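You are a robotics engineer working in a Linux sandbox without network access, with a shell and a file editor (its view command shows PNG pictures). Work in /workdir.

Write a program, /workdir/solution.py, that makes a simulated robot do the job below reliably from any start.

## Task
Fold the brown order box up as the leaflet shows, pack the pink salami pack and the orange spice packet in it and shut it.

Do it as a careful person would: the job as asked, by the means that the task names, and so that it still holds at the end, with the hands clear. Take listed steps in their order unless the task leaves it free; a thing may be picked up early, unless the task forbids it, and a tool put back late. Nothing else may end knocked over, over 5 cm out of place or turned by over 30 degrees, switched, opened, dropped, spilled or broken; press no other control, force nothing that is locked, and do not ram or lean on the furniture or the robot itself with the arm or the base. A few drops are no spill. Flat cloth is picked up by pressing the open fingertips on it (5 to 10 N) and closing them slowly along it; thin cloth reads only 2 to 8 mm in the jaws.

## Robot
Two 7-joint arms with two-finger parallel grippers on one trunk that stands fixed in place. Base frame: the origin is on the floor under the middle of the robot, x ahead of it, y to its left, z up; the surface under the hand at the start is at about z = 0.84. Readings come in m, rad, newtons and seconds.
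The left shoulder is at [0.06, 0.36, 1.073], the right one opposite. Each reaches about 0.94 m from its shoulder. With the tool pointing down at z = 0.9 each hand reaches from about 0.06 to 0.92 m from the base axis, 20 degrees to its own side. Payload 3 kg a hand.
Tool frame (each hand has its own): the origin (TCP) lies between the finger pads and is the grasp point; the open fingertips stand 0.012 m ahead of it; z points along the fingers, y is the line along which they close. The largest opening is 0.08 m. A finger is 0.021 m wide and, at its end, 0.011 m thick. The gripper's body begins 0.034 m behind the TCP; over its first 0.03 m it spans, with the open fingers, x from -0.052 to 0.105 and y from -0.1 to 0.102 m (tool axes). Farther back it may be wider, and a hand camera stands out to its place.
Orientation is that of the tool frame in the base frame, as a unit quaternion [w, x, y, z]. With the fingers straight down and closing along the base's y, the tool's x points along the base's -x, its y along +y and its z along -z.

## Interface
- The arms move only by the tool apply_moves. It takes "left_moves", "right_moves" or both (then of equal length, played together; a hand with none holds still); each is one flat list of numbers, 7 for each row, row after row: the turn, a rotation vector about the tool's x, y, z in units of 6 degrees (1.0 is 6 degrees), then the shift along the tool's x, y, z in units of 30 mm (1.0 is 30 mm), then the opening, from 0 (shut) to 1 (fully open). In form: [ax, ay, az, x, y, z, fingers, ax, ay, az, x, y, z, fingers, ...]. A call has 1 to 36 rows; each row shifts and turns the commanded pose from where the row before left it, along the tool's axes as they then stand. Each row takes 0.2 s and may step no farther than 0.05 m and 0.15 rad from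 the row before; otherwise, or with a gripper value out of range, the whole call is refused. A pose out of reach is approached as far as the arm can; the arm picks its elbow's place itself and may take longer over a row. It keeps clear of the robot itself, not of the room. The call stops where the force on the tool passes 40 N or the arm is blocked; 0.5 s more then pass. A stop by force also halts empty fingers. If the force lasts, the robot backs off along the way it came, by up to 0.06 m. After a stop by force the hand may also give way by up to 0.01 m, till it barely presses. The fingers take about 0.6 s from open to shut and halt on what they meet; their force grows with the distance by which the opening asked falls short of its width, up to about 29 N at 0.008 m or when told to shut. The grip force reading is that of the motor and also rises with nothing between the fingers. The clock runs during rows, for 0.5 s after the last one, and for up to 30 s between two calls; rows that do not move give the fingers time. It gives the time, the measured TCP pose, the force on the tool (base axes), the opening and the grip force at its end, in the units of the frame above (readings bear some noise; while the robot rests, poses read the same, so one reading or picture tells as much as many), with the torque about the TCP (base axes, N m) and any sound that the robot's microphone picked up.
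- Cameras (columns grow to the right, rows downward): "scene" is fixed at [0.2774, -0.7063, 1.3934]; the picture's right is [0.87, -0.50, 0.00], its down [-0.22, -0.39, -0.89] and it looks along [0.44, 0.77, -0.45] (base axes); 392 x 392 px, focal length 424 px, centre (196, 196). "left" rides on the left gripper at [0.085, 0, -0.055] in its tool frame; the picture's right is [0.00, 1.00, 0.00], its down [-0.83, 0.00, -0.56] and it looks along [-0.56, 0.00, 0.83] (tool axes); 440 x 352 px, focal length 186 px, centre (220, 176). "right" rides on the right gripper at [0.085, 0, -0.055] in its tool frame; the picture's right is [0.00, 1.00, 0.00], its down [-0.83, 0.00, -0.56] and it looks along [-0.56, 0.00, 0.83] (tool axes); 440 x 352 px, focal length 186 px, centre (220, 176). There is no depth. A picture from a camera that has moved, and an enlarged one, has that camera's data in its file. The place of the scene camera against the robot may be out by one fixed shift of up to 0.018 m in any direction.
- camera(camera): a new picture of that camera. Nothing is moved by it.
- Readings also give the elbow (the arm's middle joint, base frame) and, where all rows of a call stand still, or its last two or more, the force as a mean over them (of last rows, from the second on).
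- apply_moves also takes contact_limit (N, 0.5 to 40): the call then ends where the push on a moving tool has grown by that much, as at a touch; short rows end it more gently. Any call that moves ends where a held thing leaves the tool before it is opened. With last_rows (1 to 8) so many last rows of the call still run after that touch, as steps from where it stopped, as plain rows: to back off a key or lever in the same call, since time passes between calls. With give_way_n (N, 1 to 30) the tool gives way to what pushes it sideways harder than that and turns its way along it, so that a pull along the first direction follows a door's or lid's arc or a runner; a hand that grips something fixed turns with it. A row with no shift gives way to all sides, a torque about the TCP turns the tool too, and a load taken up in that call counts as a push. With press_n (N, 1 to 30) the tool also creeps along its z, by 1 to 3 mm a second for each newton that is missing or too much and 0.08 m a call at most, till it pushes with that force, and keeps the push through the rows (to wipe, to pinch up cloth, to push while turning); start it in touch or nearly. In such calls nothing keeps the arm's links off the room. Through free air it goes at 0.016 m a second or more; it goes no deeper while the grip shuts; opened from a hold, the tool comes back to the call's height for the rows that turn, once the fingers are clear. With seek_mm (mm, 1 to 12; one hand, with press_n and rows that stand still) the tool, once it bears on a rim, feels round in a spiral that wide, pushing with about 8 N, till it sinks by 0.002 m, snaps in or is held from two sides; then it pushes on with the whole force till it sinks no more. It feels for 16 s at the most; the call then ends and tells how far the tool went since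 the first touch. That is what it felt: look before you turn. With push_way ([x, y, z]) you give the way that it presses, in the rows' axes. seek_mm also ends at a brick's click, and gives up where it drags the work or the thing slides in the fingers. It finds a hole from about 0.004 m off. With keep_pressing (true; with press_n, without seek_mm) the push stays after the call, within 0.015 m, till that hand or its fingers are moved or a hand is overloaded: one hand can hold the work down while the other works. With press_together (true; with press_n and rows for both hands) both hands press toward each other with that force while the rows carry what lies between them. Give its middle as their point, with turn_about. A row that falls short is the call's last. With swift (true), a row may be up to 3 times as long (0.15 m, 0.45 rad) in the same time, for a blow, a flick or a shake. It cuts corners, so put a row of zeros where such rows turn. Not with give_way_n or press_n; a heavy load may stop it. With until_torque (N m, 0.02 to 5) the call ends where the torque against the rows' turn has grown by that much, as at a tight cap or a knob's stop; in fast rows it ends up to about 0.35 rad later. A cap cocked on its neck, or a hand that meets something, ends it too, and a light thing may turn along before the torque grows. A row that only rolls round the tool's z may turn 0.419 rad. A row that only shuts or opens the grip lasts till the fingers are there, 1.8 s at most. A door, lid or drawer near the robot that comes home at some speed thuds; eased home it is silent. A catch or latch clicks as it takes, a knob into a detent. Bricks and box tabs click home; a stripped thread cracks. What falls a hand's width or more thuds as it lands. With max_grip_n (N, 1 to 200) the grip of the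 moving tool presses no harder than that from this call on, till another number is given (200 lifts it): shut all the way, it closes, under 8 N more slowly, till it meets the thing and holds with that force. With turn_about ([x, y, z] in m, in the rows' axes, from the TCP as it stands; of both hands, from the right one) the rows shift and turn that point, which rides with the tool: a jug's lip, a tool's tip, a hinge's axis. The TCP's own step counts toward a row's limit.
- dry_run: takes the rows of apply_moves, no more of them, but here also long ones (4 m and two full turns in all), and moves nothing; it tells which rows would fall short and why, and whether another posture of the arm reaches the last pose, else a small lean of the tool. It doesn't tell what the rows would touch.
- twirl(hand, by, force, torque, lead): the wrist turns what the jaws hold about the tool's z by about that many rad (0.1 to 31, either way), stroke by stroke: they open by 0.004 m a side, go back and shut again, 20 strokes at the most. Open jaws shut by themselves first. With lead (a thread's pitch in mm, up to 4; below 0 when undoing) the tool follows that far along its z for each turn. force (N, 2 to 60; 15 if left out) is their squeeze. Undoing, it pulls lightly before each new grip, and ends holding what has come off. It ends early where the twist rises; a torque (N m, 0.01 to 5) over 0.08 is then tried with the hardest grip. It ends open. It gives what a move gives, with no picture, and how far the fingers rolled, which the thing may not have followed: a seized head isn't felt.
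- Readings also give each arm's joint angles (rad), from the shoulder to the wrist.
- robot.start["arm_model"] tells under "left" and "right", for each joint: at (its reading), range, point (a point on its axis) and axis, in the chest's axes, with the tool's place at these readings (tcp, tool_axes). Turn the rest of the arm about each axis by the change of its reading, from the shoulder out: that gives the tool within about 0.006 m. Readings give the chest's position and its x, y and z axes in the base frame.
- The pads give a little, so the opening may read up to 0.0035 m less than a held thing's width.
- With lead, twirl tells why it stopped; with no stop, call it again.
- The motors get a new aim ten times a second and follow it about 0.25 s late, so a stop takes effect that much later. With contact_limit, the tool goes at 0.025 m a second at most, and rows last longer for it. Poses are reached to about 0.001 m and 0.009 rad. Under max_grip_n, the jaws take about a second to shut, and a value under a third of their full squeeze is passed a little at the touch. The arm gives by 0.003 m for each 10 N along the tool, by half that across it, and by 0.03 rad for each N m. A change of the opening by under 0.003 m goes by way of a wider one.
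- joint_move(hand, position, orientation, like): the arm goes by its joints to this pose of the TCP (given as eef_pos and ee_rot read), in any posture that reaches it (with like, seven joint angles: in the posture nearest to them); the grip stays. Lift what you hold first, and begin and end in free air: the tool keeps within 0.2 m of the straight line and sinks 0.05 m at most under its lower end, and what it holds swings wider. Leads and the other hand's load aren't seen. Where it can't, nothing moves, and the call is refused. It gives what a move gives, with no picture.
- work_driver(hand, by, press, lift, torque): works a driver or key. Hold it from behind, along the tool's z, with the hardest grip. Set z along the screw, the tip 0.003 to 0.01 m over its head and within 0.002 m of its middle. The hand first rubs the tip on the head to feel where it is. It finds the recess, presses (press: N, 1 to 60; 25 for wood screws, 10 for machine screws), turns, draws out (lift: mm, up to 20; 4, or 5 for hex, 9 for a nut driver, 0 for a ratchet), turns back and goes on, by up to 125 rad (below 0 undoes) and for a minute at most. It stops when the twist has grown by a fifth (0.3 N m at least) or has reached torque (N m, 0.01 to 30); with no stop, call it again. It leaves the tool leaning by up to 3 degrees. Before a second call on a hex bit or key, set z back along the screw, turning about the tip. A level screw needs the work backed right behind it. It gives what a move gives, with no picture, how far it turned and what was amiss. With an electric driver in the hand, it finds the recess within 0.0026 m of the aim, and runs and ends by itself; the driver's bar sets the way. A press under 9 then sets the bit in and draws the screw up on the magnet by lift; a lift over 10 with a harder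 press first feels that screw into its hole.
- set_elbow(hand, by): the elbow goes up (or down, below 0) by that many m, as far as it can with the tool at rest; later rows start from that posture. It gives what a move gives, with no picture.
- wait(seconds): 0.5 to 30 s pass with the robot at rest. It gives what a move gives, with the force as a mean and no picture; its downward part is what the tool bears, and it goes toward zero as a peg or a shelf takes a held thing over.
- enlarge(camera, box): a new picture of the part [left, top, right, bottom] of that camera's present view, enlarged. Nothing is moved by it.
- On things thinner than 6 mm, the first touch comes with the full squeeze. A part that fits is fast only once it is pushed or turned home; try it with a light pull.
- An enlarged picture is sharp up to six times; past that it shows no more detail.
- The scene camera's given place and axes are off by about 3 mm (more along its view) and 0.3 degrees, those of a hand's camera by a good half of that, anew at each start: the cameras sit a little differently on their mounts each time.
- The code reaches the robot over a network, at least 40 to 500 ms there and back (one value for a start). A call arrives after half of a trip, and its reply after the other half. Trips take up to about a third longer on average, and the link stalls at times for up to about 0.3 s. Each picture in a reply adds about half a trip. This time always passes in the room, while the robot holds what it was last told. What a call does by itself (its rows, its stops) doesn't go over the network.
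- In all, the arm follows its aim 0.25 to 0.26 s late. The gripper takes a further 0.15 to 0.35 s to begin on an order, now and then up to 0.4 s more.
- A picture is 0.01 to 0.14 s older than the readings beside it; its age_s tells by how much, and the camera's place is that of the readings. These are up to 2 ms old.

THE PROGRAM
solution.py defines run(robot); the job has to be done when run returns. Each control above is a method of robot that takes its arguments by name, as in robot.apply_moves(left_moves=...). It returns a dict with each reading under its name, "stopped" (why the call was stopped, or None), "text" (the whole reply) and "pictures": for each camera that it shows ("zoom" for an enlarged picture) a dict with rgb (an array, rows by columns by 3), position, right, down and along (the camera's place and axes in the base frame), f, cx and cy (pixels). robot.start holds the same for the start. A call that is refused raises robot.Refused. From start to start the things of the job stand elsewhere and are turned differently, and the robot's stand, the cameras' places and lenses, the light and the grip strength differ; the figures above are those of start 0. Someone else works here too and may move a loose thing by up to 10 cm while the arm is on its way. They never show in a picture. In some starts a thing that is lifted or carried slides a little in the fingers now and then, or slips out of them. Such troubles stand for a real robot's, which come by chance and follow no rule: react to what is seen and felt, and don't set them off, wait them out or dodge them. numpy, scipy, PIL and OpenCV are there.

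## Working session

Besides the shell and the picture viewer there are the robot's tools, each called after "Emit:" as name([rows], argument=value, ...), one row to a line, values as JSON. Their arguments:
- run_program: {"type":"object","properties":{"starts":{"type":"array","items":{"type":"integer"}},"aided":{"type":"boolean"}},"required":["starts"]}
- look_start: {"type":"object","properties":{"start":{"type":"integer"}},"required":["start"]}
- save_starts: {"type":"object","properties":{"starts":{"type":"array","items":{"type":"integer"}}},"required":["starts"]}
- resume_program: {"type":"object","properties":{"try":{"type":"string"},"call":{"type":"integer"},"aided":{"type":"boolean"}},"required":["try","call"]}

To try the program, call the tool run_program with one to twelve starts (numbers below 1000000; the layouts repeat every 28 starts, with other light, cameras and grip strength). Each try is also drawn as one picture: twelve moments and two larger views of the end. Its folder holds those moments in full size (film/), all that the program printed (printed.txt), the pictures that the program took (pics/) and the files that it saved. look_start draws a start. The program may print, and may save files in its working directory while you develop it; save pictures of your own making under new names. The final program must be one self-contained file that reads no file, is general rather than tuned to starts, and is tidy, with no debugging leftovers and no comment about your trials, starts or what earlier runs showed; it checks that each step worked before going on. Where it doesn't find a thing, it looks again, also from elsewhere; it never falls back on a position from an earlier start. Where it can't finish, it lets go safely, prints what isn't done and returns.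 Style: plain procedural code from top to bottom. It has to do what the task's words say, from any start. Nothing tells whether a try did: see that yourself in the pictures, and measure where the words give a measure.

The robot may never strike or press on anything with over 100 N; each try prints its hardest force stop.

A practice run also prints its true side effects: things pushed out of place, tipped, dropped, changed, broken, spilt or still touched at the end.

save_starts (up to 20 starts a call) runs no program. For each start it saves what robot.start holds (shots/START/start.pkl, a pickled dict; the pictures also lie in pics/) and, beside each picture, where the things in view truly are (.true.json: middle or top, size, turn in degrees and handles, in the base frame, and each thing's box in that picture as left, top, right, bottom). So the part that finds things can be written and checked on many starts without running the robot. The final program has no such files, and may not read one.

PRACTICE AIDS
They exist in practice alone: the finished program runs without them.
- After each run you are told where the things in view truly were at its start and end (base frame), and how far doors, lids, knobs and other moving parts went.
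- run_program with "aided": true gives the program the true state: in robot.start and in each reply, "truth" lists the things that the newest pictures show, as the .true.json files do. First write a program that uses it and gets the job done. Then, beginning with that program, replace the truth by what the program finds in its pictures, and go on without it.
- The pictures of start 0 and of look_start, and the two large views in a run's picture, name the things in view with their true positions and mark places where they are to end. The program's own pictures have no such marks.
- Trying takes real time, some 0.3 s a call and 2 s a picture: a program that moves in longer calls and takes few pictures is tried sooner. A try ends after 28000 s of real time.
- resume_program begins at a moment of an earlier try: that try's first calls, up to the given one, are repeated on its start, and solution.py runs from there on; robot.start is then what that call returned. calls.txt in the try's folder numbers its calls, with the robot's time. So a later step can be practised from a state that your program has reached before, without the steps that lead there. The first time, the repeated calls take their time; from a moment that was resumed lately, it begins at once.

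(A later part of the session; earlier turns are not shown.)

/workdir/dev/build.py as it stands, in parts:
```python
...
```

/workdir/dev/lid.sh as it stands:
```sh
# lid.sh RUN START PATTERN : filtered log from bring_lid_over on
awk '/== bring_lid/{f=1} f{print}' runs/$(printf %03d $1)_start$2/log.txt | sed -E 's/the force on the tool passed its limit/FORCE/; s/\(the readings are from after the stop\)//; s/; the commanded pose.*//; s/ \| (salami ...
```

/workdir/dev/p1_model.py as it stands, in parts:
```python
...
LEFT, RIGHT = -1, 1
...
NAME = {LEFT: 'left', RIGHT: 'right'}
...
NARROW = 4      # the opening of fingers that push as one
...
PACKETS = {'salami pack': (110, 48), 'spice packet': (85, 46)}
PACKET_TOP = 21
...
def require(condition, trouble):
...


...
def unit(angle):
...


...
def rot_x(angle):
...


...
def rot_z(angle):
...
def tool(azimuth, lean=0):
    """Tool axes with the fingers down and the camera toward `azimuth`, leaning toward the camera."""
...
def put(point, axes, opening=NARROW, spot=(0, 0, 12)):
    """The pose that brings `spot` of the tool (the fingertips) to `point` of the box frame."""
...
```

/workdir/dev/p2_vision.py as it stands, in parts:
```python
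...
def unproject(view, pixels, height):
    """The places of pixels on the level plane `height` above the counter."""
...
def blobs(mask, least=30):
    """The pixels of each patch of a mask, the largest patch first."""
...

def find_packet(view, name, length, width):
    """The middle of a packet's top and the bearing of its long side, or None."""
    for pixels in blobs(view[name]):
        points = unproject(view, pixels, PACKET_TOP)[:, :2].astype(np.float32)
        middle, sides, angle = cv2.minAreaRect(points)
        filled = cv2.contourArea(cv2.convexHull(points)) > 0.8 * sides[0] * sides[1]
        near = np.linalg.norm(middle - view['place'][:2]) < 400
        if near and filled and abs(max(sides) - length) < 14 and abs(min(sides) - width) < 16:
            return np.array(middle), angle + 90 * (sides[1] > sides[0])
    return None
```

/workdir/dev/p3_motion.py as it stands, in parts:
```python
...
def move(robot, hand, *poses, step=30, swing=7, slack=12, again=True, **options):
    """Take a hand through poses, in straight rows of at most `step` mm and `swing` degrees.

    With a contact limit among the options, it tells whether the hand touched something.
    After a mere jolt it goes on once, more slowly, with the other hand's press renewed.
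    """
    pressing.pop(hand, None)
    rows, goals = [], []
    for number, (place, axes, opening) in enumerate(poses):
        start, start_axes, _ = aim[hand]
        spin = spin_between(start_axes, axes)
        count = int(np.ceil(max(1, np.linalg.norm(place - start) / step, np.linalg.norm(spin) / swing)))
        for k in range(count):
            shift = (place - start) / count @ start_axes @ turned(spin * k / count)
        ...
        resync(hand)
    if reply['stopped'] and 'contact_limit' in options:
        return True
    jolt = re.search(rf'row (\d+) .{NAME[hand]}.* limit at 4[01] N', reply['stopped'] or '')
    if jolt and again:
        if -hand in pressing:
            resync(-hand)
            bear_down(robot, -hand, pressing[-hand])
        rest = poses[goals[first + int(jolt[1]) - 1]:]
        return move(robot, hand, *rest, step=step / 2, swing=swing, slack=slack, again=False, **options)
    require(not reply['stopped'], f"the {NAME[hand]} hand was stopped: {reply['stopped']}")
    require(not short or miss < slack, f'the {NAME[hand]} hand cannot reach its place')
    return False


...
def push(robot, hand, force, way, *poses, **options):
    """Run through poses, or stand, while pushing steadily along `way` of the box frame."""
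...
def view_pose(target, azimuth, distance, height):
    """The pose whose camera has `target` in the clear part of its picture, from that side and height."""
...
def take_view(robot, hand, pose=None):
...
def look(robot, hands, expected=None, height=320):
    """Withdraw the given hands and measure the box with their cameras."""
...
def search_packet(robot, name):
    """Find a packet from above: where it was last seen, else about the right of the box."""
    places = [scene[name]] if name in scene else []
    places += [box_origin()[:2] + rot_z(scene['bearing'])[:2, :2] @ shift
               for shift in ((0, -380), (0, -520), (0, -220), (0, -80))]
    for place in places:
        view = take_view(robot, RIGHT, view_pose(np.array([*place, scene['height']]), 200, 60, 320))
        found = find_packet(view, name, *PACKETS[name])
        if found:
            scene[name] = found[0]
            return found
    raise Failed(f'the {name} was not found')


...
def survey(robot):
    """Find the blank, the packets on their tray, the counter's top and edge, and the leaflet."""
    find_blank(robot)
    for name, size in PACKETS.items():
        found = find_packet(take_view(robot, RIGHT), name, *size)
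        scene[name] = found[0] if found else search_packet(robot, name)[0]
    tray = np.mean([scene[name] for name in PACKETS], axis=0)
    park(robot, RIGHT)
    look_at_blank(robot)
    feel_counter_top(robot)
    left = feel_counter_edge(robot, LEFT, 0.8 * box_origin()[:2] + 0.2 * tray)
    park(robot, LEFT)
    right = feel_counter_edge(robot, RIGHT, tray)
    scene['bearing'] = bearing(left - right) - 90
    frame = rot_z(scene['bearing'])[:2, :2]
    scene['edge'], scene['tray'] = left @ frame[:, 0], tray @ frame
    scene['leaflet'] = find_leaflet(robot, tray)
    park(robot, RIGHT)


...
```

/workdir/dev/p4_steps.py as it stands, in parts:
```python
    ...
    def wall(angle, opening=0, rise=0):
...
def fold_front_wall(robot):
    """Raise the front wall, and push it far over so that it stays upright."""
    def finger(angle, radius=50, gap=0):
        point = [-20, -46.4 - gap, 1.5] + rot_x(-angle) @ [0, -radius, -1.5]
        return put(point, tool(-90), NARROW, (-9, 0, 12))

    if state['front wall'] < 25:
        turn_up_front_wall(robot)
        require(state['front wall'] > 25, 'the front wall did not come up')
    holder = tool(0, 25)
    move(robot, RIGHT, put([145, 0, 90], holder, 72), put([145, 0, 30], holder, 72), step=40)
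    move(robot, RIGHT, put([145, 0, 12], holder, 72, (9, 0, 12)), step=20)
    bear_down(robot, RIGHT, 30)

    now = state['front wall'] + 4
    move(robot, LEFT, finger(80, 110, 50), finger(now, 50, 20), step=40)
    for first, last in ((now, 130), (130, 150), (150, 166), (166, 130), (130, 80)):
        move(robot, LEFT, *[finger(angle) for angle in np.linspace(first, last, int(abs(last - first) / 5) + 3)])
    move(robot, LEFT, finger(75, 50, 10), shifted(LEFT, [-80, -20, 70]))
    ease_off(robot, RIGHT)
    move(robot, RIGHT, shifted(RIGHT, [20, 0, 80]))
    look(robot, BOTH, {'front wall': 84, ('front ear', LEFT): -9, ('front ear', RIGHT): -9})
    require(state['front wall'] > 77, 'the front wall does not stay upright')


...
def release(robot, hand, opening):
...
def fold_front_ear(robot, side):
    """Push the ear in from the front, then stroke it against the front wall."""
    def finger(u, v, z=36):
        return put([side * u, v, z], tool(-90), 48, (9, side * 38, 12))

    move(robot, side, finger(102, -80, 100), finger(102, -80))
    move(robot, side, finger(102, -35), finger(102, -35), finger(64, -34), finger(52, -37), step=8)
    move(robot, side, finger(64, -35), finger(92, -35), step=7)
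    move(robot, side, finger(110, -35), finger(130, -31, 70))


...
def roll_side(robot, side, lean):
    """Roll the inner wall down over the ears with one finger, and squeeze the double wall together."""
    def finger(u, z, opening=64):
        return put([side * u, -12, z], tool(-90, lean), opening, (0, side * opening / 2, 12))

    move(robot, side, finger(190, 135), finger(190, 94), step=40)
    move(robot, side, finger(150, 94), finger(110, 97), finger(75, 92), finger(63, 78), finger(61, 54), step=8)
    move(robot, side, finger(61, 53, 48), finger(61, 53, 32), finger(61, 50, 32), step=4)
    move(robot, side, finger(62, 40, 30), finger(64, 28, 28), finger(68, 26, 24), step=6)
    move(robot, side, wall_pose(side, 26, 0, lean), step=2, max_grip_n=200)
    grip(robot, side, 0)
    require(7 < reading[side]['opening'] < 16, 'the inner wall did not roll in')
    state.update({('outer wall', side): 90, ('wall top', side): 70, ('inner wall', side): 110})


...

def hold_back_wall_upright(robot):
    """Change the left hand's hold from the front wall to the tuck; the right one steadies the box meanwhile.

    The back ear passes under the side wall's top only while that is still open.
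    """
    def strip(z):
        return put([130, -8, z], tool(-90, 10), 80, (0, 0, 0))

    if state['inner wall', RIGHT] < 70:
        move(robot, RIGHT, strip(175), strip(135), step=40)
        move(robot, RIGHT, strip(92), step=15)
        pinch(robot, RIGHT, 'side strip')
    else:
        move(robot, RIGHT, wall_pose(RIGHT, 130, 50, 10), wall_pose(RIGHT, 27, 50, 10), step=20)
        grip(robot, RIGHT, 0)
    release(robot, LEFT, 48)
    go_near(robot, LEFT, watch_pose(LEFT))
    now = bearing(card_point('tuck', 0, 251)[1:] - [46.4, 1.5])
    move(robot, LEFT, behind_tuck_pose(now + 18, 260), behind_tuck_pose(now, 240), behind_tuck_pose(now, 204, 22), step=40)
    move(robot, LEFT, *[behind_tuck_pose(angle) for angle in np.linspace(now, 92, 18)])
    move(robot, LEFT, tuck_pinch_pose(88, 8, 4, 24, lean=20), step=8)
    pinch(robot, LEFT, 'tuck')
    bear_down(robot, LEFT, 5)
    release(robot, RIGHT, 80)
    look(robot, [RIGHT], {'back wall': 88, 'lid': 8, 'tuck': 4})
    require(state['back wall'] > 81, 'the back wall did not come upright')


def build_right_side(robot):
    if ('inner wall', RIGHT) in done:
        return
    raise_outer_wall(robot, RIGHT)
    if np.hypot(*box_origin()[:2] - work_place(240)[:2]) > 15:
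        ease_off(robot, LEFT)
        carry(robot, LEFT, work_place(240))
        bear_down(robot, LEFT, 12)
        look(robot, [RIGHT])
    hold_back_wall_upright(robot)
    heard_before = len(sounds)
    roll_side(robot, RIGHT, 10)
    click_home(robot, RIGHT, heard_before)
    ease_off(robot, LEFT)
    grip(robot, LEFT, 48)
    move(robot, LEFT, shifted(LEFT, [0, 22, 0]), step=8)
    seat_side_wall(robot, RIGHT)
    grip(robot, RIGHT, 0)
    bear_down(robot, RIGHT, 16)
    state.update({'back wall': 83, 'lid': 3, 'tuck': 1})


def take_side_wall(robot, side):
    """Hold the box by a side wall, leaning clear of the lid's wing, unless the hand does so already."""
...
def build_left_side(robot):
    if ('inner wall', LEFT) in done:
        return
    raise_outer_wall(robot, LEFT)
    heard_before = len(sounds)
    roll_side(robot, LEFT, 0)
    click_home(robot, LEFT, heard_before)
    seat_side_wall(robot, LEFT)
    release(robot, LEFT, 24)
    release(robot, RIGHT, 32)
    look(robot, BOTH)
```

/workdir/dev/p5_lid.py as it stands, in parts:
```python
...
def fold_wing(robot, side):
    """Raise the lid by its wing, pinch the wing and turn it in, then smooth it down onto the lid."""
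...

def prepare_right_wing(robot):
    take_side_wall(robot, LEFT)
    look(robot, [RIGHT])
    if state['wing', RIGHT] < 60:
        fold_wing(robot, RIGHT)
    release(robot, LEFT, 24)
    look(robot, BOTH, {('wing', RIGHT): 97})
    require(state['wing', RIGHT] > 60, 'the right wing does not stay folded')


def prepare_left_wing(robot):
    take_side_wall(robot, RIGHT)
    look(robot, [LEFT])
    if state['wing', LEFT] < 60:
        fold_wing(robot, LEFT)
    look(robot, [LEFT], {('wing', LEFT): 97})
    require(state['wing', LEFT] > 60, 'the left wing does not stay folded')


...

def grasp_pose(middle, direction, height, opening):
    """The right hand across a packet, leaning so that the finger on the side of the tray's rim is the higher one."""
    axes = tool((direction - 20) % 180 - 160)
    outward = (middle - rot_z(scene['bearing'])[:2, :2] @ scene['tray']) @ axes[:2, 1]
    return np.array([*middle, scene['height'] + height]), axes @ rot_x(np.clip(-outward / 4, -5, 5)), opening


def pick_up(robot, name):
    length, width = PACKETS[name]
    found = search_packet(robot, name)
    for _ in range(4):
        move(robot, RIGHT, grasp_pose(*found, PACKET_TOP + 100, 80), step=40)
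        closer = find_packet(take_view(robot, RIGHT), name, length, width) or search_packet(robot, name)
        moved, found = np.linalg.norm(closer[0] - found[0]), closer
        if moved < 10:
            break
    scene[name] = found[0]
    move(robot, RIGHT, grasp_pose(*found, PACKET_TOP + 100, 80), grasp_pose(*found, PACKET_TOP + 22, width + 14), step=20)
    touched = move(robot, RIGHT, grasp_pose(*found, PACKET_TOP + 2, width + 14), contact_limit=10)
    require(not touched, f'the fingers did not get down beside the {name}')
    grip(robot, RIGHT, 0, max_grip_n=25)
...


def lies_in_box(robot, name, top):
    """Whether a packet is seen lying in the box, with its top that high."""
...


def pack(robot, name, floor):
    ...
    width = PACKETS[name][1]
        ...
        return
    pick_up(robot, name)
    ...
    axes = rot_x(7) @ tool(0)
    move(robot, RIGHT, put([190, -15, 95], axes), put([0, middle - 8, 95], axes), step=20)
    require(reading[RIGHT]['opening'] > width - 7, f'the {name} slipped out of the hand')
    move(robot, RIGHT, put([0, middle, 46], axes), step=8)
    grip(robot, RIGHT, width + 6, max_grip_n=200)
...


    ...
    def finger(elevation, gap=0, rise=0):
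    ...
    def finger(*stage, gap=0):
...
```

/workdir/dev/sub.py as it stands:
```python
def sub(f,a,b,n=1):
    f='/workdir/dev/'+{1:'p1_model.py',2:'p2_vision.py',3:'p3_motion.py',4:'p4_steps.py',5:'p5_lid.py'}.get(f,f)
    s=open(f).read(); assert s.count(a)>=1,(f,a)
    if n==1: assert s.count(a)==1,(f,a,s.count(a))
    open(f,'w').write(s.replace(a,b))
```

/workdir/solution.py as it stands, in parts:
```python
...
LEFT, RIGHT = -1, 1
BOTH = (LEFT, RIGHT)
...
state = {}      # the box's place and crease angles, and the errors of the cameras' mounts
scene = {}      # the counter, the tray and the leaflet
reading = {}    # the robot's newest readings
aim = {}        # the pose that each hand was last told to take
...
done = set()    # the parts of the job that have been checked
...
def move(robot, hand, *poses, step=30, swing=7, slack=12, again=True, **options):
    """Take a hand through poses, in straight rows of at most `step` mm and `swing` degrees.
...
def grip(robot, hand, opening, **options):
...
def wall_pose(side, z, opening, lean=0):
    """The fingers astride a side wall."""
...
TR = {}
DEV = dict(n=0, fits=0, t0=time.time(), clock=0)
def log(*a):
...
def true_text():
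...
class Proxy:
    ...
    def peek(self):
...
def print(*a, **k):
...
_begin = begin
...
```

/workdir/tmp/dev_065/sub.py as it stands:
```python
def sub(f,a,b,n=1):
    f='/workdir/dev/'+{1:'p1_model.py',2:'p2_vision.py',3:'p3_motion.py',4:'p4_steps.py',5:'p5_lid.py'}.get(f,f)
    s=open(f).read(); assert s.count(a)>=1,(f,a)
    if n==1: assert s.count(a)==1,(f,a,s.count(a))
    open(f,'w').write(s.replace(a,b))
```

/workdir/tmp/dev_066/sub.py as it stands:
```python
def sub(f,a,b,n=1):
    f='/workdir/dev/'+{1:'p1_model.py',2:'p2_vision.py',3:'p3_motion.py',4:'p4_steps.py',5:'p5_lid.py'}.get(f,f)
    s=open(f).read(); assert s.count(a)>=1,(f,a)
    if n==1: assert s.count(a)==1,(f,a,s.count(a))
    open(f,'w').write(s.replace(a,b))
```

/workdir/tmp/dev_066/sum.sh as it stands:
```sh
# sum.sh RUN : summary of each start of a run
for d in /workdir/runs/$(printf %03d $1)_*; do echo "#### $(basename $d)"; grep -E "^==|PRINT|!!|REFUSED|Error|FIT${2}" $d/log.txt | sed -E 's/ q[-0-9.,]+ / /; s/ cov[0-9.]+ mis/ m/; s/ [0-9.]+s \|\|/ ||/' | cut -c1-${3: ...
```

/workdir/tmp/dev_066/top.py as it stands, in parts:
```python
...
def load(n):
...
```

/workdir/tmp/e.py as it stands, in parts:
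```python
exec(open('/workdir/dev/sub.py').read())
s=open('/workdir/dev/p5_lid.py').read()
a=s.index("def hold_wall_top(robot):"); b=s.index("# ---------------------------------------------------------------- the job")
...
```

```bash
cd /workdir; cat > dev/mkexp.py <<'E'
"""mkexp.py RUNDIR FITNO CALL BODYFILE : a test program that restores the state of a fit and runs body(robot)"""
import sys, pickle, base64, zlib, subprocess
d, k, call, body = sys.argv[1], int(sys.argv[2]), int(sys.argv[3]), sys.argv[4]
subprocess.run(['python3', '/workdir/dev/build.py', 'trace'], check=True)
f = pickle.load(open(f'/workdir/runs/{d}/fit{k:03d}.pkl', 'rb'))
blob = base64.b64encode(zlib.compress(pickle.dumps({n: f[n] for n in ('after', 'scene', 'done', 'reading')}))).decode()
open('/workdir/solution.py', 'a').write(f'''
{open(body).read()}
def run(robot):
    DEV['robot'] = robot = Proxy(robot); DEV['n'] = {call}
    f = pickle.loads(zlib.decompress(base64.b64decode({blob!r})))
    reading.update(f['reading']); _begin(robot); state.update(f['after']); scene.update(f['scene']); done.update(f['done'])
    for h in BOTH: aim[h] = (reading[h]['place'], reading[h]['axes'], 0 if reading[h]['opening'] < 3 else round(reading[h]['opening']))
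    robot.peek(); log('start', true_text())
    try: body(robot)
    except Exception: log(traceback.format_exc())
''')
E
cat > tmp/body.py <<'E'
def body(robot):
    side, lean = RIGHT, 10
    move(robot, side, wall_pose(side, 26, 0, lean), step=2, max_grip_n=200)
    grip(robot, side, 0)
    log({k: (v.get('now'), v.get('centre')) for k, v in TR.items() if 'right' in k})
    for cam, box in (('right', [110, 120, 330, 300]), ('left', [110, 60, 330, 240])):
        robot.enlarge(camera=cam, box=box)
    for k in range(3):
        if reading[side]['opening'] < 11: break
        move(robot, side, wall_pose(side, 26, 22, lean), wall_pose(side, 26, 22, lean), wall_pose(side, 32, 22, lean), step=3)
        grip(robot, side, 0)
        grip(robot, side, 0)
E
python3 dev/mkexp.py 067_start10 18 406 tmp/body.py
```

```text
(no output)
```

Emit:
resume_program(try="067_start10", call=406, aided=true)

```text
start 10: the program ran to its end; ended at 641 s after 9 calls; force stops 8, the hardest at 83 N; side effects: none; picture: runs/068_start10/film.png
truly, at the start (base frame, m): brown order box middle [0.712, 0.223, 0.841], turned -69.0 degrees; pink salami pack middle [0.665, -0.262, 0.853], turned -9.0 degrees; brown order box inside top [0.716, 0.225, 0.843], turned -69.0 degrees; orange spice packet middle [0.689, -0.184, 0.852], turned -18.0 degrees; brown order box left front ear middle [0.604, 0.294, 0.841], turned to -0.0 degrees (shut 90.0, open 0.0); brown order box front wall middle [0.641, 0.196, 0.841], turned to 0.0 degrees (shut 90.0, open 0.0); small steel tray middle [0.674, -0.223, 0.846], turned -13.0 degrees; brown order box left outer wall middle [0.669, 0.334, 0.841], turned to -0.0 degrees (shut 90.0, open 0.0); brown order box left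 wall top middle [0.657, 0.366, 0.841], turned to -0.0 degrees (shut 90.0, open 0.0); brown order box left inner wall middle [0.645, 0.397, 0.841], turned to -0.0 degrees (shut 90.0, open 0.0); brown order box right front ear middle [0.68, 0.098, 0.841], turned to -0.0 degrees (shut 90.0, open 0.0); brown order box left back ear middle [0.744, 0.349, 0.841], turned to 0.0 degrees (shut 90.0, open 0.0); brown order box right outer wall middle [0.755, 0.113, 0.841], turned to -0.0 degrees (shut 90.0, open 0.0); brown order box back wall middle [0.784, 0.251, 0.841], turned to -0.0 degrees (shut 90.0, open 0.0); brown order box right wall top middle [0.767, 0.081, 0.841], turned to -0.0 degrees (shut 90.0, open 0.0)
truly, at the end (base frame, m): brown order box middle [0.649, 0.147, 0.842], turned -57.0 degrees; pink salami pack middle [0.665, -0.262, 0.853], turned -9.0 degrees; brown order box inside top [0.653, 0.149, 0.843], turned -57.0 degrees; orange spice packet middle [0.689, -0.184, 0.852], turned -18.0 degrees; brown order box right front ear middle [0.643, 0.018, 0.842], turned to 1.0 degrees (shut 90.0, open 0.0); brown order box front wall middle [0.585, 0.105, 0.842], turned to -0.6 degrees (shut 90.0, open 0.0); brown order box right outer wall middle [0.714, 0.047, 0.842], turned to -0.1 degrees (shut 90.0, open 0.0); brown order box right wall top middle [0.732, 0.019, 0.842], turned to 0.6 degrees (shut 90.0, open 0.0); brown order box left front ear middle [0.529, 0.194, 0.841], turned to -1.0 degrees (shut 90.0, open 0.0); brown order box left outer wall middle [0.584, 0.247, 0.842], turned to 0.5 degrees (shut 90.0, open 0.0); brown order box right inner wall middle [0.75, -0.009, 0.842], turned to 0.5 degrees (shut 90.0, open 0.0); brown order box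 left wall top middle [0.566, 0.275, 0.842], turned to 0.2 degrees (shut 90.0, open 0.0); brown order box right back ear middle [0.77, 0.1, 0.842], turned to 1.0 degrees (shut 90.0, open 0.0); brown order box back wall middle [0.714, 0.189, 0.842], turned to 0.1 degrees (shut 90.0, open 0.0); brown order box left back ear middle [0.655, 0.276, 0.842], turned to 0.3 degrees (shut 90.0, open 0.0); brown order box left inner wall middle [0.548, 0.303, 0.843], turned to 0.1 degrees (shut 90.0, open 0.0)
truly, parts that move: brown order box left front ear turns from 90 (shut) to 0 (open) degrees: -0 at the start, -5.1 to -0 on the way, -1 at the end; brown order box front wall turns from 90 (shut) to 0 (open) degrees: 0 at the start, -2.5 to 0.3 on the way, -0.6 at the end; brown order box left outer wall turns from 90 (shut) to 0 (open) degrees: -0 at the start, -0.1 to 1.2 on the way, 0.5 at the end; brown order box left wall top turns from 90 (shut) to 0 (open) degrees: -0 at the start, -0 to 0.2 on the way, 0.2 at the end; brown order box left inner wall turns from 90 (shut) to 0 (open) degrees: -0 at the start, -0 to 0.1 on the way, 0.1 at the end; brown order box right front ear turns from 90 (shut) to 0 (open) degrees: -0 at the start, -0 to 1.1 on the way, 1 at the end; brown order box left back ear turns from 90 (shut) to 0 (open) degrees: 0 at the start, 0 to 0.3 on the way, 0.3 at the end; brown order box right outer wall turns from 90 (shut) to 0 (open) degrees: -0 at the start, -0.6 to 0.1 on the way, -0.1 at the end
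```

```bash
cd /workdir; awk '/did not click/{f=1} f' runs/067_start18/log.txt | grep -vE "ease_off|go_near" | sed -E 's/ q[-0-9.,]+ / /; s/ cov[0-9.]+ mis/ m/; s/ (L|TF|[LR]W|RIW)=[-0-9]+//g; s/the force on the tool passed its limit/FORCE/; s/\(the readings.*//' | cut -c1-170 | head -22; awk '/did not click/{f=1} f' runs/067_start10/log.txt | grep -vE "ease_off|go_near" | sed -E 's/ q[-0-9.,]+ / /; s/ cov[0-9.]+ mis/ m/; s/ (TF|[LR]W|LFE|LBE)=[-0-9]+//g; s/the force on the tool passed its limit/FORCE/; s/\(the readings.*//; s/hold_back_wall_upright/hb/' | cut -c1-170 | sed -n 6,32p
```

```text
PRINT build_left_side: the side wall's tab did not click home
 529 let_go:1486 R 48,-48,39.6 F0,1,1 w18.6 | FW=87 BW=84 LOW=90 LWT=73 LIW=99 | box -1,-0,0
 531 let_go:1490 R 194,-50,208.0 F1,0,0 w18.6 | FW=87 BW=84 LOW=90 LWT=73 LIW=99 | box -1,0,0
 535 let_go:1486 L -82,-11,19.4 F-1,-0,2 w31.8 | FW=87 BW=84 LOW=89 LWT=74 LIW=98 | box 0,-1,0
 537 let_go:1490 L -199,-11,205.3 F0,-1,0 w31.8 | LOW=89 LWT=75 LIW=97 | box 0,-1,0
 FIT20 lr 585,179,-89.7 FW=86 BW=85 LFE=85 LBE=80 LOW=86 LWT=66 LIW=110 m0.16 3.0s || err 1.5,-0.7,0.3 LOW-3 LWT-9 LIW+13
 546 hold_front_wall:992 R 70,-50,86.0 F0,-1,0 w31.6 | FW=87 BW=84 LOW=89 LWT=75 LIW=97 | box -1,-2,-0
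 548 hold_front_wall:993 R 52,-47,38.1 F0,0,-0 w31.6 | FW=87 BW=84 LOW=89 LWT=75 LIW=97 | box -1,-2,-0
 550 pinch:542 R 51,-47,38.3 F-0,-0,0 w3.0 | FW=87 BW=84 LBE=86 LOW=52 LWT=54 LIW=59 | box -0,2,-0 tilt 1
 552 hold_front_wall:995 R 50,-49,41.0 F-1,-0,-2 w3.0 | FW=87 BW=84 LBE=86 LOW=52 LWT=54 LIW=59 | box -2,-1,-0 tilt 1
 554 bear_down:532 R 50,-47,37.6 F1,-3,11 w3.0 | FW=88 BW=84 LBE=86 LOW=52 LWT=54 LIW=59 | box -2,0,-0
 FIT21 l 587,196,-91.5 FW=88 BW=84 LFE=85 LBE=80 LOW=86 LWT=66 LIW=110 m0.16 1.0s || err 1.2,15.8,-1.5 L+7 LWT+12 LIW+52
 560 roll_side:1079 L -222,-11,91.4 F-0,1,1 w64.1 | FW=88 BW=84 LBE=86 LWT=54 LIW=59 | box 16,-0,2
 562 roll_side:1080 L -91,-10,64.3 F4,-0,15 w64.6 | FW=88 BW=84 LBE=95 LWT=43 LIW=76 | box 16,-0,2
 564 roll_side:1081 L -74,-10,63.8 F3,-4,22 w32.1 | FW=88 BW=85 LBE=100 LWT=37 LIW=82 | box 16,-0,2
 566 roll_side:1082 L -74,-7,64.2 F2,0,7 w28.9 | FW=88 BW=85 LBE=95 LWT=50 LIW=68 | box 15,1,2 !! ['stopped in row 3 (left hand): FORCE at 48 N 
PRINT build_left_side: the left hand was stopped: stopped in row 3 (left hand): FORCE at 48 N 
 570 let_go:1486 L -73,-9,66.2 F0,-0,1 w40.7 | FW=88 BW=86 LBE=85 LWT=53 LIW=66 | box 15,1,2
 572 let_go:1490 L -200,-11,205.7 F-0,1,-0 w40.7 | FW=88 BW=86 LBE=85 LWT=53 LIW=59 | box 15,1,2
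 576 let_go:1486 R 68,-45,37.9 F0,-0,-0 w18.8 | FW=88 BW=86 LBE=85 LWT=53 LIW=59 | box 14,1,2
 578 let_go:1490 R 195,-44,211.0 F-1,-0,-0 w18.8 | FW=88 LBE=85 LOW=52 LWT=53 LIW=59 | box 14,1,2
 FIT22 lr 589,182,-89.7 FW=87 BW=86 LFE=85 LBE=80 LOW=54 LWT=63 LIW=110 m0.17 1.7s || err 1.6,-0.1,0.3 LWT+9 LIW+51
 FIT19 lr 622,124,-92.2 FW=86 BW=77 L=5 RFE=85 RBE=80 ROW=88 RWT=66 RIW=110 m0.18 2.3s || err 0.3,-1.0,0.8 RWT-7 RIW+10
 441 hold_front_wall:992 L -77,-54,77.9 F1,-1,0 w31.5 | FW=86 BW=77 L=5 RWT=73 RIW=100 | box -1,-1,-1
 443 hold_front_wall:993 L -56,-49,40.5 F0,-0,-0 w31.5 | FW=86 BW=77 L=5 ROW=89 RWT=73 RIW=100 | box -1,-1,-1
 445 pinch:542 L -57,-49,40.4 F0,0,0 w3.0 | FW=86 BW=77 L=5 ROW=89 RWT=73 RIW=100 | box -1,-0,0
 447 hold_front_wall:995 L -58,-47,40.8 F0,-1,0 w3.0 | FW=88 BW=74 L=5 RBE=84 RIW=59 | box -2,1,0
 449 bear_down:532 L -58,-47,40.3 F1,-1,11 w3.0 | FW=88 BW=74 L=5 RBE=84 RIW=59 | box -2,1,0
 FIT20 r 622,125,-92.1 FW=88 BW=73 L=6 RFE=85 RBE=80 ROW=88 RWT=66 RIW=110 m0.31 1.1s || err -0.2,-1.4,-0.1 RIW+51
 455 hb:1150 R 84,-13,26.1 F-1,0,1 w55.2 | FW=88 BW=74 RFE=97 ROW=9 RWT=132 RIW=25 | box -5,2,0
 457 hb:1151 R 82,-15,26.2 F-1,-0,1 w2.3 | FW=87 BW=73 RWT=121 RIW=44 | box -2,1,-1
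 461 release:1002 L -58,-48,39.7 F1,1,-0 w47.7 | FW=87 BW=72 RWT=119 RIW=46 | box -1,3,-1
 463 release:1003 L -90,-49,87.5 F-0,1,-0 w47.7 | FW=87 BW=72 RWT=120 RIW=45 | box -0,3,-1
 467 hb:1155 L -39,91,194.5 F0,5,13 w48.8 | FW=87 BW=55 L=18 ROW=1 RWT=120 RIW=44 | box 1,4,-2
 469 hb:1156 L -41,18,194.1 F-2,-1,4 w47.5 | FW=87 BW=58 L=47 ROW=2 RWT=121 RIW=44 | box 1,5,-2
 471 hb:1157 L -40,35,186.7 F-0,-1,4 w23.3 | FW=87 BW=50 L=56 ROW=2 RWT=121 RIW=44 | box 1,5,-2
 473 pinch:542 L -40,36,185.9 F-2,-0,5 w0.1 | FW=87 BW=52 L=59 ROW=2 RWT=121 RIW=44 | box 1,5,-2
PRINT build_right_side: the left hand did not get hold of the tuck
 477 let_go:1486 L -40,34,186.2 F-0,-0,3 w16.0 | FW=87 BW=51 L=57 ROW=2 RWT=121 RIW=44 | box 1,5,-2
 479 let_go:1490 L -198,21,230.3 F-1,0,0 w15.8 | FW=87 BW=60 L=30 ROW=2 RWT=121 RIW=44 | box 1,5,-2
 483 let_go:1486 R 84,-13,25.9 F-0,0,3 w18.6 | FW=87 BW=60 L=30 ROW=2 RWT=122 RIW=42 | box 1,5,-2
 485 let_go:1490 R 200,-17,208.0 F1,-0,-1 w18.6 | RBE=84 ROW=23 RWT=75 RIW=6 | box -4,3,-5
 FIT21 lr 628,127,-96.4 FW=84 BW=68 L=19 RFE=85 RBE=80 ROW=89 RWT=66 RIW=110 m0.27 2.4s || err 1.9,-2.2,0.6 L-12 TF+6 ROW+65 RWT-8 RIW+104
 494 hold_front_wall:992 L -79,-55,77.4 F0,-1,0 w32.3 | FW=86 BW=61 L=30 RBE=84 | box -2,-2,-1
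 496 hold_front_wall:993 L -53,-53,39.3 F-0,0,1 w32.3 | FW=86 BW=61 L=30 RBE=84 | box -2,-2,-1
 498 pinch:542 L -53,-53,39.4 F-0,-0,0 w2.8 | FW=84 BW=61 L=30 RBE=84 | box -2,-3,-1
 500 hold_front_wall:995 L -55,-47,42.2 F-0,0,0 w2.8 | FW=86 BW=61 L=30 RBE=84 | box -4,0,0 tilt 2
 502 bear_down:532 L -55,-47,39.2 F0,-3,11 w2.8 | FW=89 BW=61 L=30 RBE=84 | box -4,1,0
 FIT22 r 632,128,-96.3 FW=86 BW=65 L=25 RFE=85 RBE=80 ROW=88 RWT=66 RIW=110 m0.44 1.2s || err 2.7,-2.1,-0.3 FW-3 BW+4 L-5
```

```bash
cd /workdir; cat > tmp/ed.py <<'E'
exec(open('/workdir/dev/sub.py').read())
# 1 wings
sub(5, '''def prepare_right_wing(robot):
    take_side_wall(robot, LEFT)
    look(robot, [RIGHT])
    if state['wing', RIGHT] < 60:
        fold_wing(robot, RIGHT)
    release(robot, LEFT, 24)
    look(robot, BOTH, {('wing', RIGHT): 97})
    require(state['wing', RIGHT] > 60, 'the right wing does not stay folded')
''', '''def check_wing(robot, side, hands):
    """From its own side, all that shows of a wing's angle is whether it is past about 50 degrees."""
    look(robot, hands, {('wing', side): 92})
    require(state['wing', side] > 45, f'the {NAME[side]} wing does not stay folded')
    state['wing', side] = 92
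    done.add(('wing', side))


def prepare_right_wing(robot):
    take_side_wall(robot, LEFT)
    look(robot, [RIGHT])
    if state['wing', RIGHT] < 45:
        fold_wing(robot, RIGHT)
    release(robot, LEFT, 24)
    check_wing(robot, RIGHT, BOTH)
''')
sub(5, '''    if state['wing', LEFT] < 60:
        fold_wing(robot, LEFT)
    look(robot, [LEFT], {('wing', LEFT): 97})
    require(state['wing', LEFT] > 60, 'the left wing does not stay folded')
''', '''    if state['wing', LEFT] < 45:
        fold_wing(robot, LEFT)
    check_wing(robot, LEFT, [LEFT])
''')
# 2 front ear
sub(4, '''    """Push the ear in from the front, then stroke it against the front wall."""''', '''    """Push the ear in from the front and stroke it against the front wall, keeping well away from its crease."""''')
sub(4, '''    move(robot, side, finger(102, -80, 100), finger(102, -80))
    move(robot, side, finger(102, -35), finger(102, -35), finger(64, -34), finger(52, -37), step=8)
    move(robot, side, finger(64, -35), finger(92, -35), step=7)
    move(robot, side, finger(110, -35), finger(130, -31, 70))
''', '''    move(robot, side, finger(108, -92, 100), finger(108, -92))
    stroke = [finger(108, -45), finger(103, -29), finger(88, -25), finger(72, -25), finger(59, -30), finger(52, -37)]
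    require(not move(robot, side, *stroke, step=8, contact_limit=15), 'the front ear jammed')
    move(robot, side, finger(64, -32), finger(92, -32), step=7)
    move(robot, side, finger(110, -32), finger(130, -31, 70))
''')
# 3 front wall
sub(4, '''    for first, last in ((now, 130), (130, 150), (150, 166), (166, 130), (130, 80)):
        move(robot, LEFT, *[finger(angle) for angle in np.linspace(first, last, int(abs(last - first) / 5) + 3)])
''', '''    move(robot, LEFT, *[finger(angle) for angle in np.linspace(now, 130, 18)])
    move(robot, LEFT, *[finger(angle) for angle in np.linspace(130, 146, 6)])
    push(robot, LEFT, 28, np.array([0, 0.4, -0.92]), *[aim[LEFT]] * 12)
    move(robot, LEFT, *[finger(angle) for angle in np.linspace(150, 80, 19)])
''')
# 4 harmless stops
sub(3, '''    After a mere jolt it goes on once, more slowly, with the other hand's press renewed.
''', '''    After a mere jolt, or when card has slid out from between open fingers, it goes on once, more slowly.
''')
sub(3, '''    jolt = re.search(rf'row (\\d+) .{NAME[hand]}.* limit at 4[01] N', reply['stopped'] or '')
    if jolt and again:
''', '''    harmless = 'limit at 4[01] N|held thing left' if aim[hand][2] > NARROW else 'limit at 4[01] N'
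    halt = re.search(rf'row (\\d+) .{NAME[hand]}.*({harmless})', reply['stopped'] or '')
    if halt and again:
''')
sub(3, "goals[first + int(jolt[1]) - 1]", "goals[first + int(halt[1]) - 1]")
# 5 packets
sub(2, '''def find_packet(view, name, length, width):
    """The middle of a packet's top and the bearing of its long side, or None."""
    for pixels in blobs(view[name]):
        points = unproject(view, pixels, PACKET_TOP)[:, :2].astype(np.float32)
        middle, sides, angle = cv2.minAreaRect(points)
        filled = cv2.contourArea(cv2.convexHull(points)) > 0.8 * sides[0] * sides[1]
        near = np.linalg.norm(middle - view['place'][:2]) < 400
        if near and filled and abs(max(sides) - length) < 14 and abs(min(sides) - width) < 16:
            return np.array(middle), angle + 90 * (sides[1] > sides[0])
    return None''', '''def find_packets(view):
    """For each packet in a view, the middle of its top and the bearing of its long side."""
    found = {}
    for name, (length, width) in PACKETS.items():
        for pixels in blobs(view[name]):
            points = unproject(view, pixels, PACKET_TOP)[:, :2].astype(np.float32)
            middle, sides, angle = cv2.minAreaRect(points)
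            filled = cv2.contourArea(cv2.convexHull(points)) > 0.8 * sides[0] * sides[1]
            near = np.linalg.norm(middle - view['place'][:2]) < 400
            if near and filled and abs(max(sides) - length) < 14 and abs(min(sides) - width) < 16:
                found.setdefault(name, (np.array(middle), (angle + 90 * (sides[1] > sides[0]) - 20) % 180 - 160))
    return found''')
sub(3, '''    """Find a packet from above: where it was last seen, else about the right of the box."""''', '''    """Look down on where a packet was last seen, then about the right of the box; gives the packets seen with it."""''')
sub(3, '''        view = take_view(robot, RIGHT, view_pose(np.array([*place, scene['height']]), 200, 60, 320))
        found = find_packet(view, name, *PACKETS[name])
        if found:
            scene[name] = found[0]
            return found
''', '''        found = find_packets(take_view(robot, RIGHT, view_pose(np.array([*place, scene['height']]), 200, 60, 320)))
        if name in found:
            return found
''')
sub(3, '''    for name, size in PACKETS.items():
        found = find_packet(take_view(robot, RIGHT), name, *size)
        scene[name] = found[0] if found else search_packet(robot, name)[0]
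''', '''    found = find_packets(take_view(robot, RIGHT))
    for name in PACKETS:
        if name not in found:
            found.update(search_packet(robot, name))
        scene[name] = found[name][0]
''')
s=open('/workdir/dev/p5_lid.py').read()
a=s.index('def grasp_pose'); b=s.index('def lies_in_box')
s=s[:a]+'''def grasp_pose(middle, direction, height, opening, offset=0j):
    """The right hand across a packet, leaning so that the finger on the side of the tray's rim is the higher one."""
    axes = tool(direction)
    outward = (middle - rot_z(scene['bearing'])[:2, :2] @ scene['tray']) @ axes[:2, 1]
    place = np.array([*middle, scene['height'] + height]) + rot_z(direction) @ [offset.real, offset.imag, 0]
    return place, axes @ rot_x(np.clip(-outward / 4, -5, 5)), opening


def grasp_offset(name, found):
    """How far along and across a packet the hand must be from its middle for the fingers to miss the other one."""
    (length, width), (middle, direction) = PACKETS[name], found[name]
    offsets = np.array([along + across * 1j for along in range(-45, 46, 5) for across in (-4, 0, 4) if abs(along) < length / 2])
    fingers = [along + side * (width / 2 + 19) * 1j for along in (-11, 0, 11) for side in BOTH]
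    fingers = complex(*middle) + unit(direction) * (offsets[:, None] + fingers)
    room = np.full(len(offsets), 3.)
    for other in found.keys() - {name}:
        local = (fingers - complex(*found[other][0])) * unit(-found[other][1])
        gaps = np.maximum(abs(local.real) - PACKETS[other][0] / 2, abs(local.imag) - PACKETS[other][1] / 2)
        room = np.minimum(room, gaps.min(1))
    return offsets[np.argmax(room - 0.03 * abs(offsets.real) - 0.2 * abs(offsets.imag))]


def pick_up(robot, name):
    """Grasp a packet; gives how far from its middle it is held."""
    width = PACKETS[name][1]
    found = search_packet(robot, name)
    for _ in range(4):
        scene[name] = found[name][0]
        move(robot, RIGHT, grasp_pose(*found[name], PACKET_TOP + 100, 80), step=40)
        closer = find_packets(take_view(robot, RIGHT))
        found.update(closer if name in closer else search_packet(robot, name))
        if np.linalg.norm(found[name][0] - scene[name]) < 10:
            break
    offset = grasp_offset(name, found)
    high, near, down = (grasp_pose(*found[name], PACKET_TOP + rise, width + 14, offset) for rise in (100, 22, 2))
    move(robot, RIGHT, high, near, step=20)
    move(robot, RIGHT, down, contact_limit=10)
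    require(reading[RIGHT]['place'][2] < down[0][2] + 5, f'the fingers did not get down beside the {name}')
    grip(robot, RIGHT, 0, max_grip_n=25)
    require(abs(reading[RIGHT]['opening'] - width) < 7, f'the right hand did not get hold of the {name}')
    return offset.real


'''+s[b:]
open('/workdir/dev/p5_lid.py','w').write(s)
sub(5, "    pick_up(robot, name)\n    done", "    offset = pick_up(robot, name)\n    done")
sub(5, "put([0, middle - 8, 95], axes)", "put([offset, middle - 8, 95], axes)")
sub(5, "put([0, middle, 46], axes)", "put([offset, middle, 46], axes)")
# 6 squeeze
sub(4, '''    """Roll the inner wall down over the ears with one finger, and squeeze the double wall together."""''', '''    """Roll the inner wall down over the ears with one finger."""''')
sub(4, '''    move(robot, side, wall_pose(side, 26, 0, lean), step=2, max_grip_n=200)
    grip(robot, side, 0)
    require(7 < reading[side]['opening'] < 16, 'the inner wall did not roll in')
''', '''

def squeeze_side(robot, side, lean):
    """Squeeze the double wall together. Where its tab sticks on the base, easing the grip lets it go on."""
    move(robot, side, wall_pose(side, 23 + 0.3 * lean, 0, lean), step=2, max_grip_n=200)
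    for _ in range(8):
        grip(robot, side, 0, max_grip_n=200)
        if reading[side]['opening'] < 10.3:
            break
        move(robot, side, *[aim[side]] * 4, max_grip_n=3)
    require(7 < reading[side]['opening'] < 12, 'the inner wall did not roll in')
''')
sub(4, "    roll_side(robot, RIGHT, 10)\n", "    roll_side(robot, RIGHT, 10)\n    squeeze_side(robot, RIGHT, 10)\n")
sub(4, "    roll_side(robot, LEFT, 0)\n", "    roll_side(robot, LEFT, 0)\n    squeeze_side(robot, LEFT, 0)\n")
E
python3 tmp/ed.py; cat > dev/x_jam.py <<'E'

_squeeze_side = squeeze_side
def squeeze_side(robot, side, lean):
    if side == LEFT:
        log('JAMTEST')
        move(robot, side, put([side * 80, -12, 33], tool(-90, lean), 24), step=3)
        move(robot, side, wall_pose(side, 33, 0, lean), step=2, max_grip_n=200)
        for k in range(5):
            grip(robot, side, 0, max_grip_n=200)
            if reading[side]['opening'] < 10.3: break
            move(robot, side, *[aim[side]] * 4, max_grip_n=3)
        log('JAMTEST end', k, reading[side]['opening'])
        o = reading[side]['opening'] + 5
        move(robot, side, wall_pose(side, 33, o, lean), wall_pose(side, 33, o, lean), wall_pose(side, 33, o, lean), wall_pose(side, 24, o, lean), step=3, max_grip_n=200)
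    _squeeze_side(robot, side, lean)
E
cat dev/x_jam.py dev/x_end.py > dev/x_both.py; cat dev/t_packets.py; grep -n "find_packet\b" dev/*.py
```

```text
exec(open('/workdir/dev/fitlib.py').read())
import json
from PIL import Image
scene['height']=840.; state.update({('mount',h,k):0 for h in BOTH for k in range(6)})
for sd in sorted(glob.glob('/workdir/shots/*/start.pkl'),key=lambda s:int(s.split('/')[-2])):
    st=pickle.load(open(sd,'rb')); D=sd[:-9]; T={}
    for f in glob.glob(D+'pics/*.true.json'):
        tt=json.load(open(f)); T.update({t['name']:t for t in (tt['things'] if isinstance(tt,dict) else tt)})
    out=D.split('/')[-2]+':'
    for cam in ('right','left'):
      v=make_view(st['pictures'][cam],1)
      for n,(L,W) in PACKETS.items():
        t=[t for k,t in T.items() if k.endswith(n)][0]; f=find_packet(v,n,L,W)
        if f: out+=f" {cam[0]}{n[:2]} {np.round(f[0]-np.array(t['centre'][:2])*1000).astype(int)} {(f[1]-t['yaw']+90)%180-90:.0f}"
        elif cam=='right': out+=f" {n[:2]} NONE@{project(v,np.array(t['centre'])*1000,state).astype(int)}"
    print(out)
dev/kin.py:42:def find_packet(view,name,l,w): return scene[name],PDIR
dev/t_packets.py:13:        t=[t for k,t in T.items() if k.endswith(n)][0]; f=find_packet(v,n,L,W)
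dev/t_vis.py:21:        r=find_packet(vr,nm,l,w); pk.append(None if r is None else (np.round(r[0]-np.array(T[tn]['centre'][:2])*1000).tolist(),round((r[1]-T[tn]['yaw']+90)%180-90)))
```

```bash
cd /workdir; sed -i 's/^def find_packet(view,name,l,w): return scene\[name\],PDIR/def find_packets(view): return {n:(scene[n],PDIR) for n in PACKETS}/' dev/kin.py; sed -i 's/f=find_packet(v,n,L,W)/f=find_packets(v).get(n)/' dev/t_packets.py; cat > tmp/t2.py <<'E'
exec(''.join(open(f).read()+'\n' for f in sorted(__import__('glob').glob('/workdir/dev/p[1-5]_*.py'))))
for sal,sp in [(((632,-290),-3),((647,-209),-12)), (((660,-268),-4),((647,-209),-12)), (((660,-268),-4),((649,-194),-11)), (((660,-268),0),((660,-215),0)), (((660,-268),0),((660,-203),0)),(((660,-268),0),((660,-195),90))]:
    f={'salami pack':(np.array(sal[0],float),sal[1]),'spice packet':(np.array(sp[0],float),sp[1])}
    print(grasp_offset('salami pack',f), grasp_offset('spice packet',f), grasp_offset('spice packet',{'spice packet':f['spice packet']}))
E
python3 tmp/t2.py; python3 dev/t_packets.py | cut -c1-100 | head -8; timeout 500 python3 dev/kin.py 503 -268 73 | tail -5;  python3 dev/build.py trace extra=x_both.py; cp solution.py tmp/dev_069
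```

```text
0j 0j 0j
(40+0j) (-40+4j) 0j
0j 0j 0j
-4j 4j 0j
-4j 4j 0j
(-40+0j) 0j 0j
0: rsa [-1 -2] 1 rsp [-1 -2] 1
1: rsa [-2 -1] -1 rsp [-4 -3] 1 lsa [-6 -3] 0 lsp [-8 -1] 0
2: rsa [-3  0] 0 rsp [-4  0] 0
3: rsa [-2 -2] 1 rsp [-2 -3] -0
4: rsa [-8  0] 0 rsp [-9  0] 0
5: rsa [0 2] -0 rsp [1 1] 0
6: rsa [-1 -1] 0 rsp [-3 -1] -0
7: rsa [-1  0] 1 rsp [-2  0] 0
ready [565. 180. -52.] work [578. 180. -90.] [578. 180. -90.]
Traceback (most recent call last):
  File "/workdir/dev/kin.py", line 52, in <module>
    STEP=step.__name__; step(R)
                        ~~~~^^^
  File "<string>", line 1413, in pack_salami
  File "<string>", line 1398, in pack
  File "<string>", line 1371, in pick_up
TypeError: tuple indices must be integers or slices, not str
```

```bash
cd /workdir; cat > tmp/ed.py <<'E'
exec(open('/workdir/dev/sub.py').read())
sub(5, "for along in range(-45, 46, 5) for across in (-4, 0, 4) if abs(along) < length / 2])", "for along in np.linspace(-length / 2, length / 2, 23) for across in (-4, 0, 4)])")
sub(5, "    offset = pick_up(robot, name)\n", "    offset = np.clip(pick_up(robot, name), -42, 42)\n")
E
python3 tmp/ed.py; python3 tmp/t2.py; sed -n 36,50p dev/kin.py
```

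```text
0j 0j 0j
(40+0j) (-42.5+4j) 0j
0j 0j 0j
(-55+0j) 4j 0j
-4j 4j 0j
(-40+0j) 0j 0j
def fit_box(views,expected):
    state.update(expected)
    if STEP=='prepare_right_wing' and expected: state['lid']=-35
    if STEP=='prepare_left_wing' and expected: state['lid']=-35
    if STEP=='prepare_tuck': state['lid']=-40
def search_packet(robot,name): return scene[name],PDIR
def find_packets(view): return {n:(scene[n],PDIR) for n in PACKETS}
def lies_in_box(robot,name,top): take_view(robot,RIGHT,view_pose(box_origin(), state['yaw'], 30, 330)); return True
class R: Refused=KeyError
edge,ty,ly=map(float,sys.argv[1:4]); scene.update(edge=edge,tray=np.array([edge+140,ty]),leaflet=np.array([edge+250,ly]),bearing=float(sys.argv[4]) if sys.argv[4:] else 0); PDIR=-60
for n in PACKETS: scene[n]=rot_z(scene['bearing'])[:2,:2]@scene['tray']
state.update(dict.fromkeys(CREASES,0)); state.update(zip(('x','y','yaw'),ready_place())); print('ready',np.round(ready_place()),'work',np.round(work_place(340)),np.round(work_place(240)))
for h in BOTH:
    Q[h]=np.array(arm.AM[NAME[h]]['at']); p,Rr,_,_=arm.fk(NAME[h],Q[h]); aim[h]=(p*1000,Rr,80); reading[h]=dict(place=p*1000,axes=Rr,opening=80,force=np.zeros(3),joints=Q[h])
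STEP='start'; park(R,RIGHT); go_near(R,LEFT,watch_pose(LEFT))
```

```bash
cd /workdir; sed -i 's/^def search_packet(robot,name): return scene\[name\],PDIR/def search_packet(robot,name): return {n:(scene[n]+[80*(n!=name),0],PDIR) for n in PACKETS}/; s/^def find_packets(view): .*/def find_packets(view): return {}/' dev/kin.py; timeout 500 python3 dev/kin.py 503 -268 73 | tail -14;  python3 dev/build.py trace extra=x_both.py; cp solution.py tmp/dev_069
```

```text
ready [565. 180. -52.] work [578. 180. -90.] [578. 180. -90.]
build_left_side fold_front_ear l err 0 j4 2.36 j6 0.52 (18, 'body', 'block') leaf 179
build_left_side raise_side l err 0 j4 2.35 j6 0.65 (20, 'body', 'block') leaf 185
build_left_side roll_side l err 0 j4 1.95 j6 0.58 (5, 'body', 'block') leaf 162
build_left_side squeeze_side l err 0 j4 2.35 j6 0.57 (14, 'body', 'block') leaf 167
build_left_side click_home l err 0 j4 2.35 j6 0.57 (14, 'body', 'block') leaf 167
build_left_side ease_off l err 0 j4 2.35 j6 0.56 (13, 'body', 'block') leaf 167
build_left_side seat_side_wall l err 0 j4 2.35 j6 0.56 (12, 'body', 'block') leaf 167
build_left_side release l err 0 j4 2.33 j6 0.56 (13, 'body', 'block') leaf 167
build_left_side ease_off r err 0 j4 2.00 j6 0.30 (19, 'body', 'block') leaf 148
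build_left_side release r err 0 j4 2.00 j6 0.30 (19, 'body', 'block') leaf 148
prepare_right_wing fold_wing r err 0 j4 1.48 j6 0.39 (17, 'body', 'cam') leaf 36
prepare_left_wing fold_wing l err 0 j4 1.82 j6 0.42 (18, 'cam', 'body') leaf 114
```

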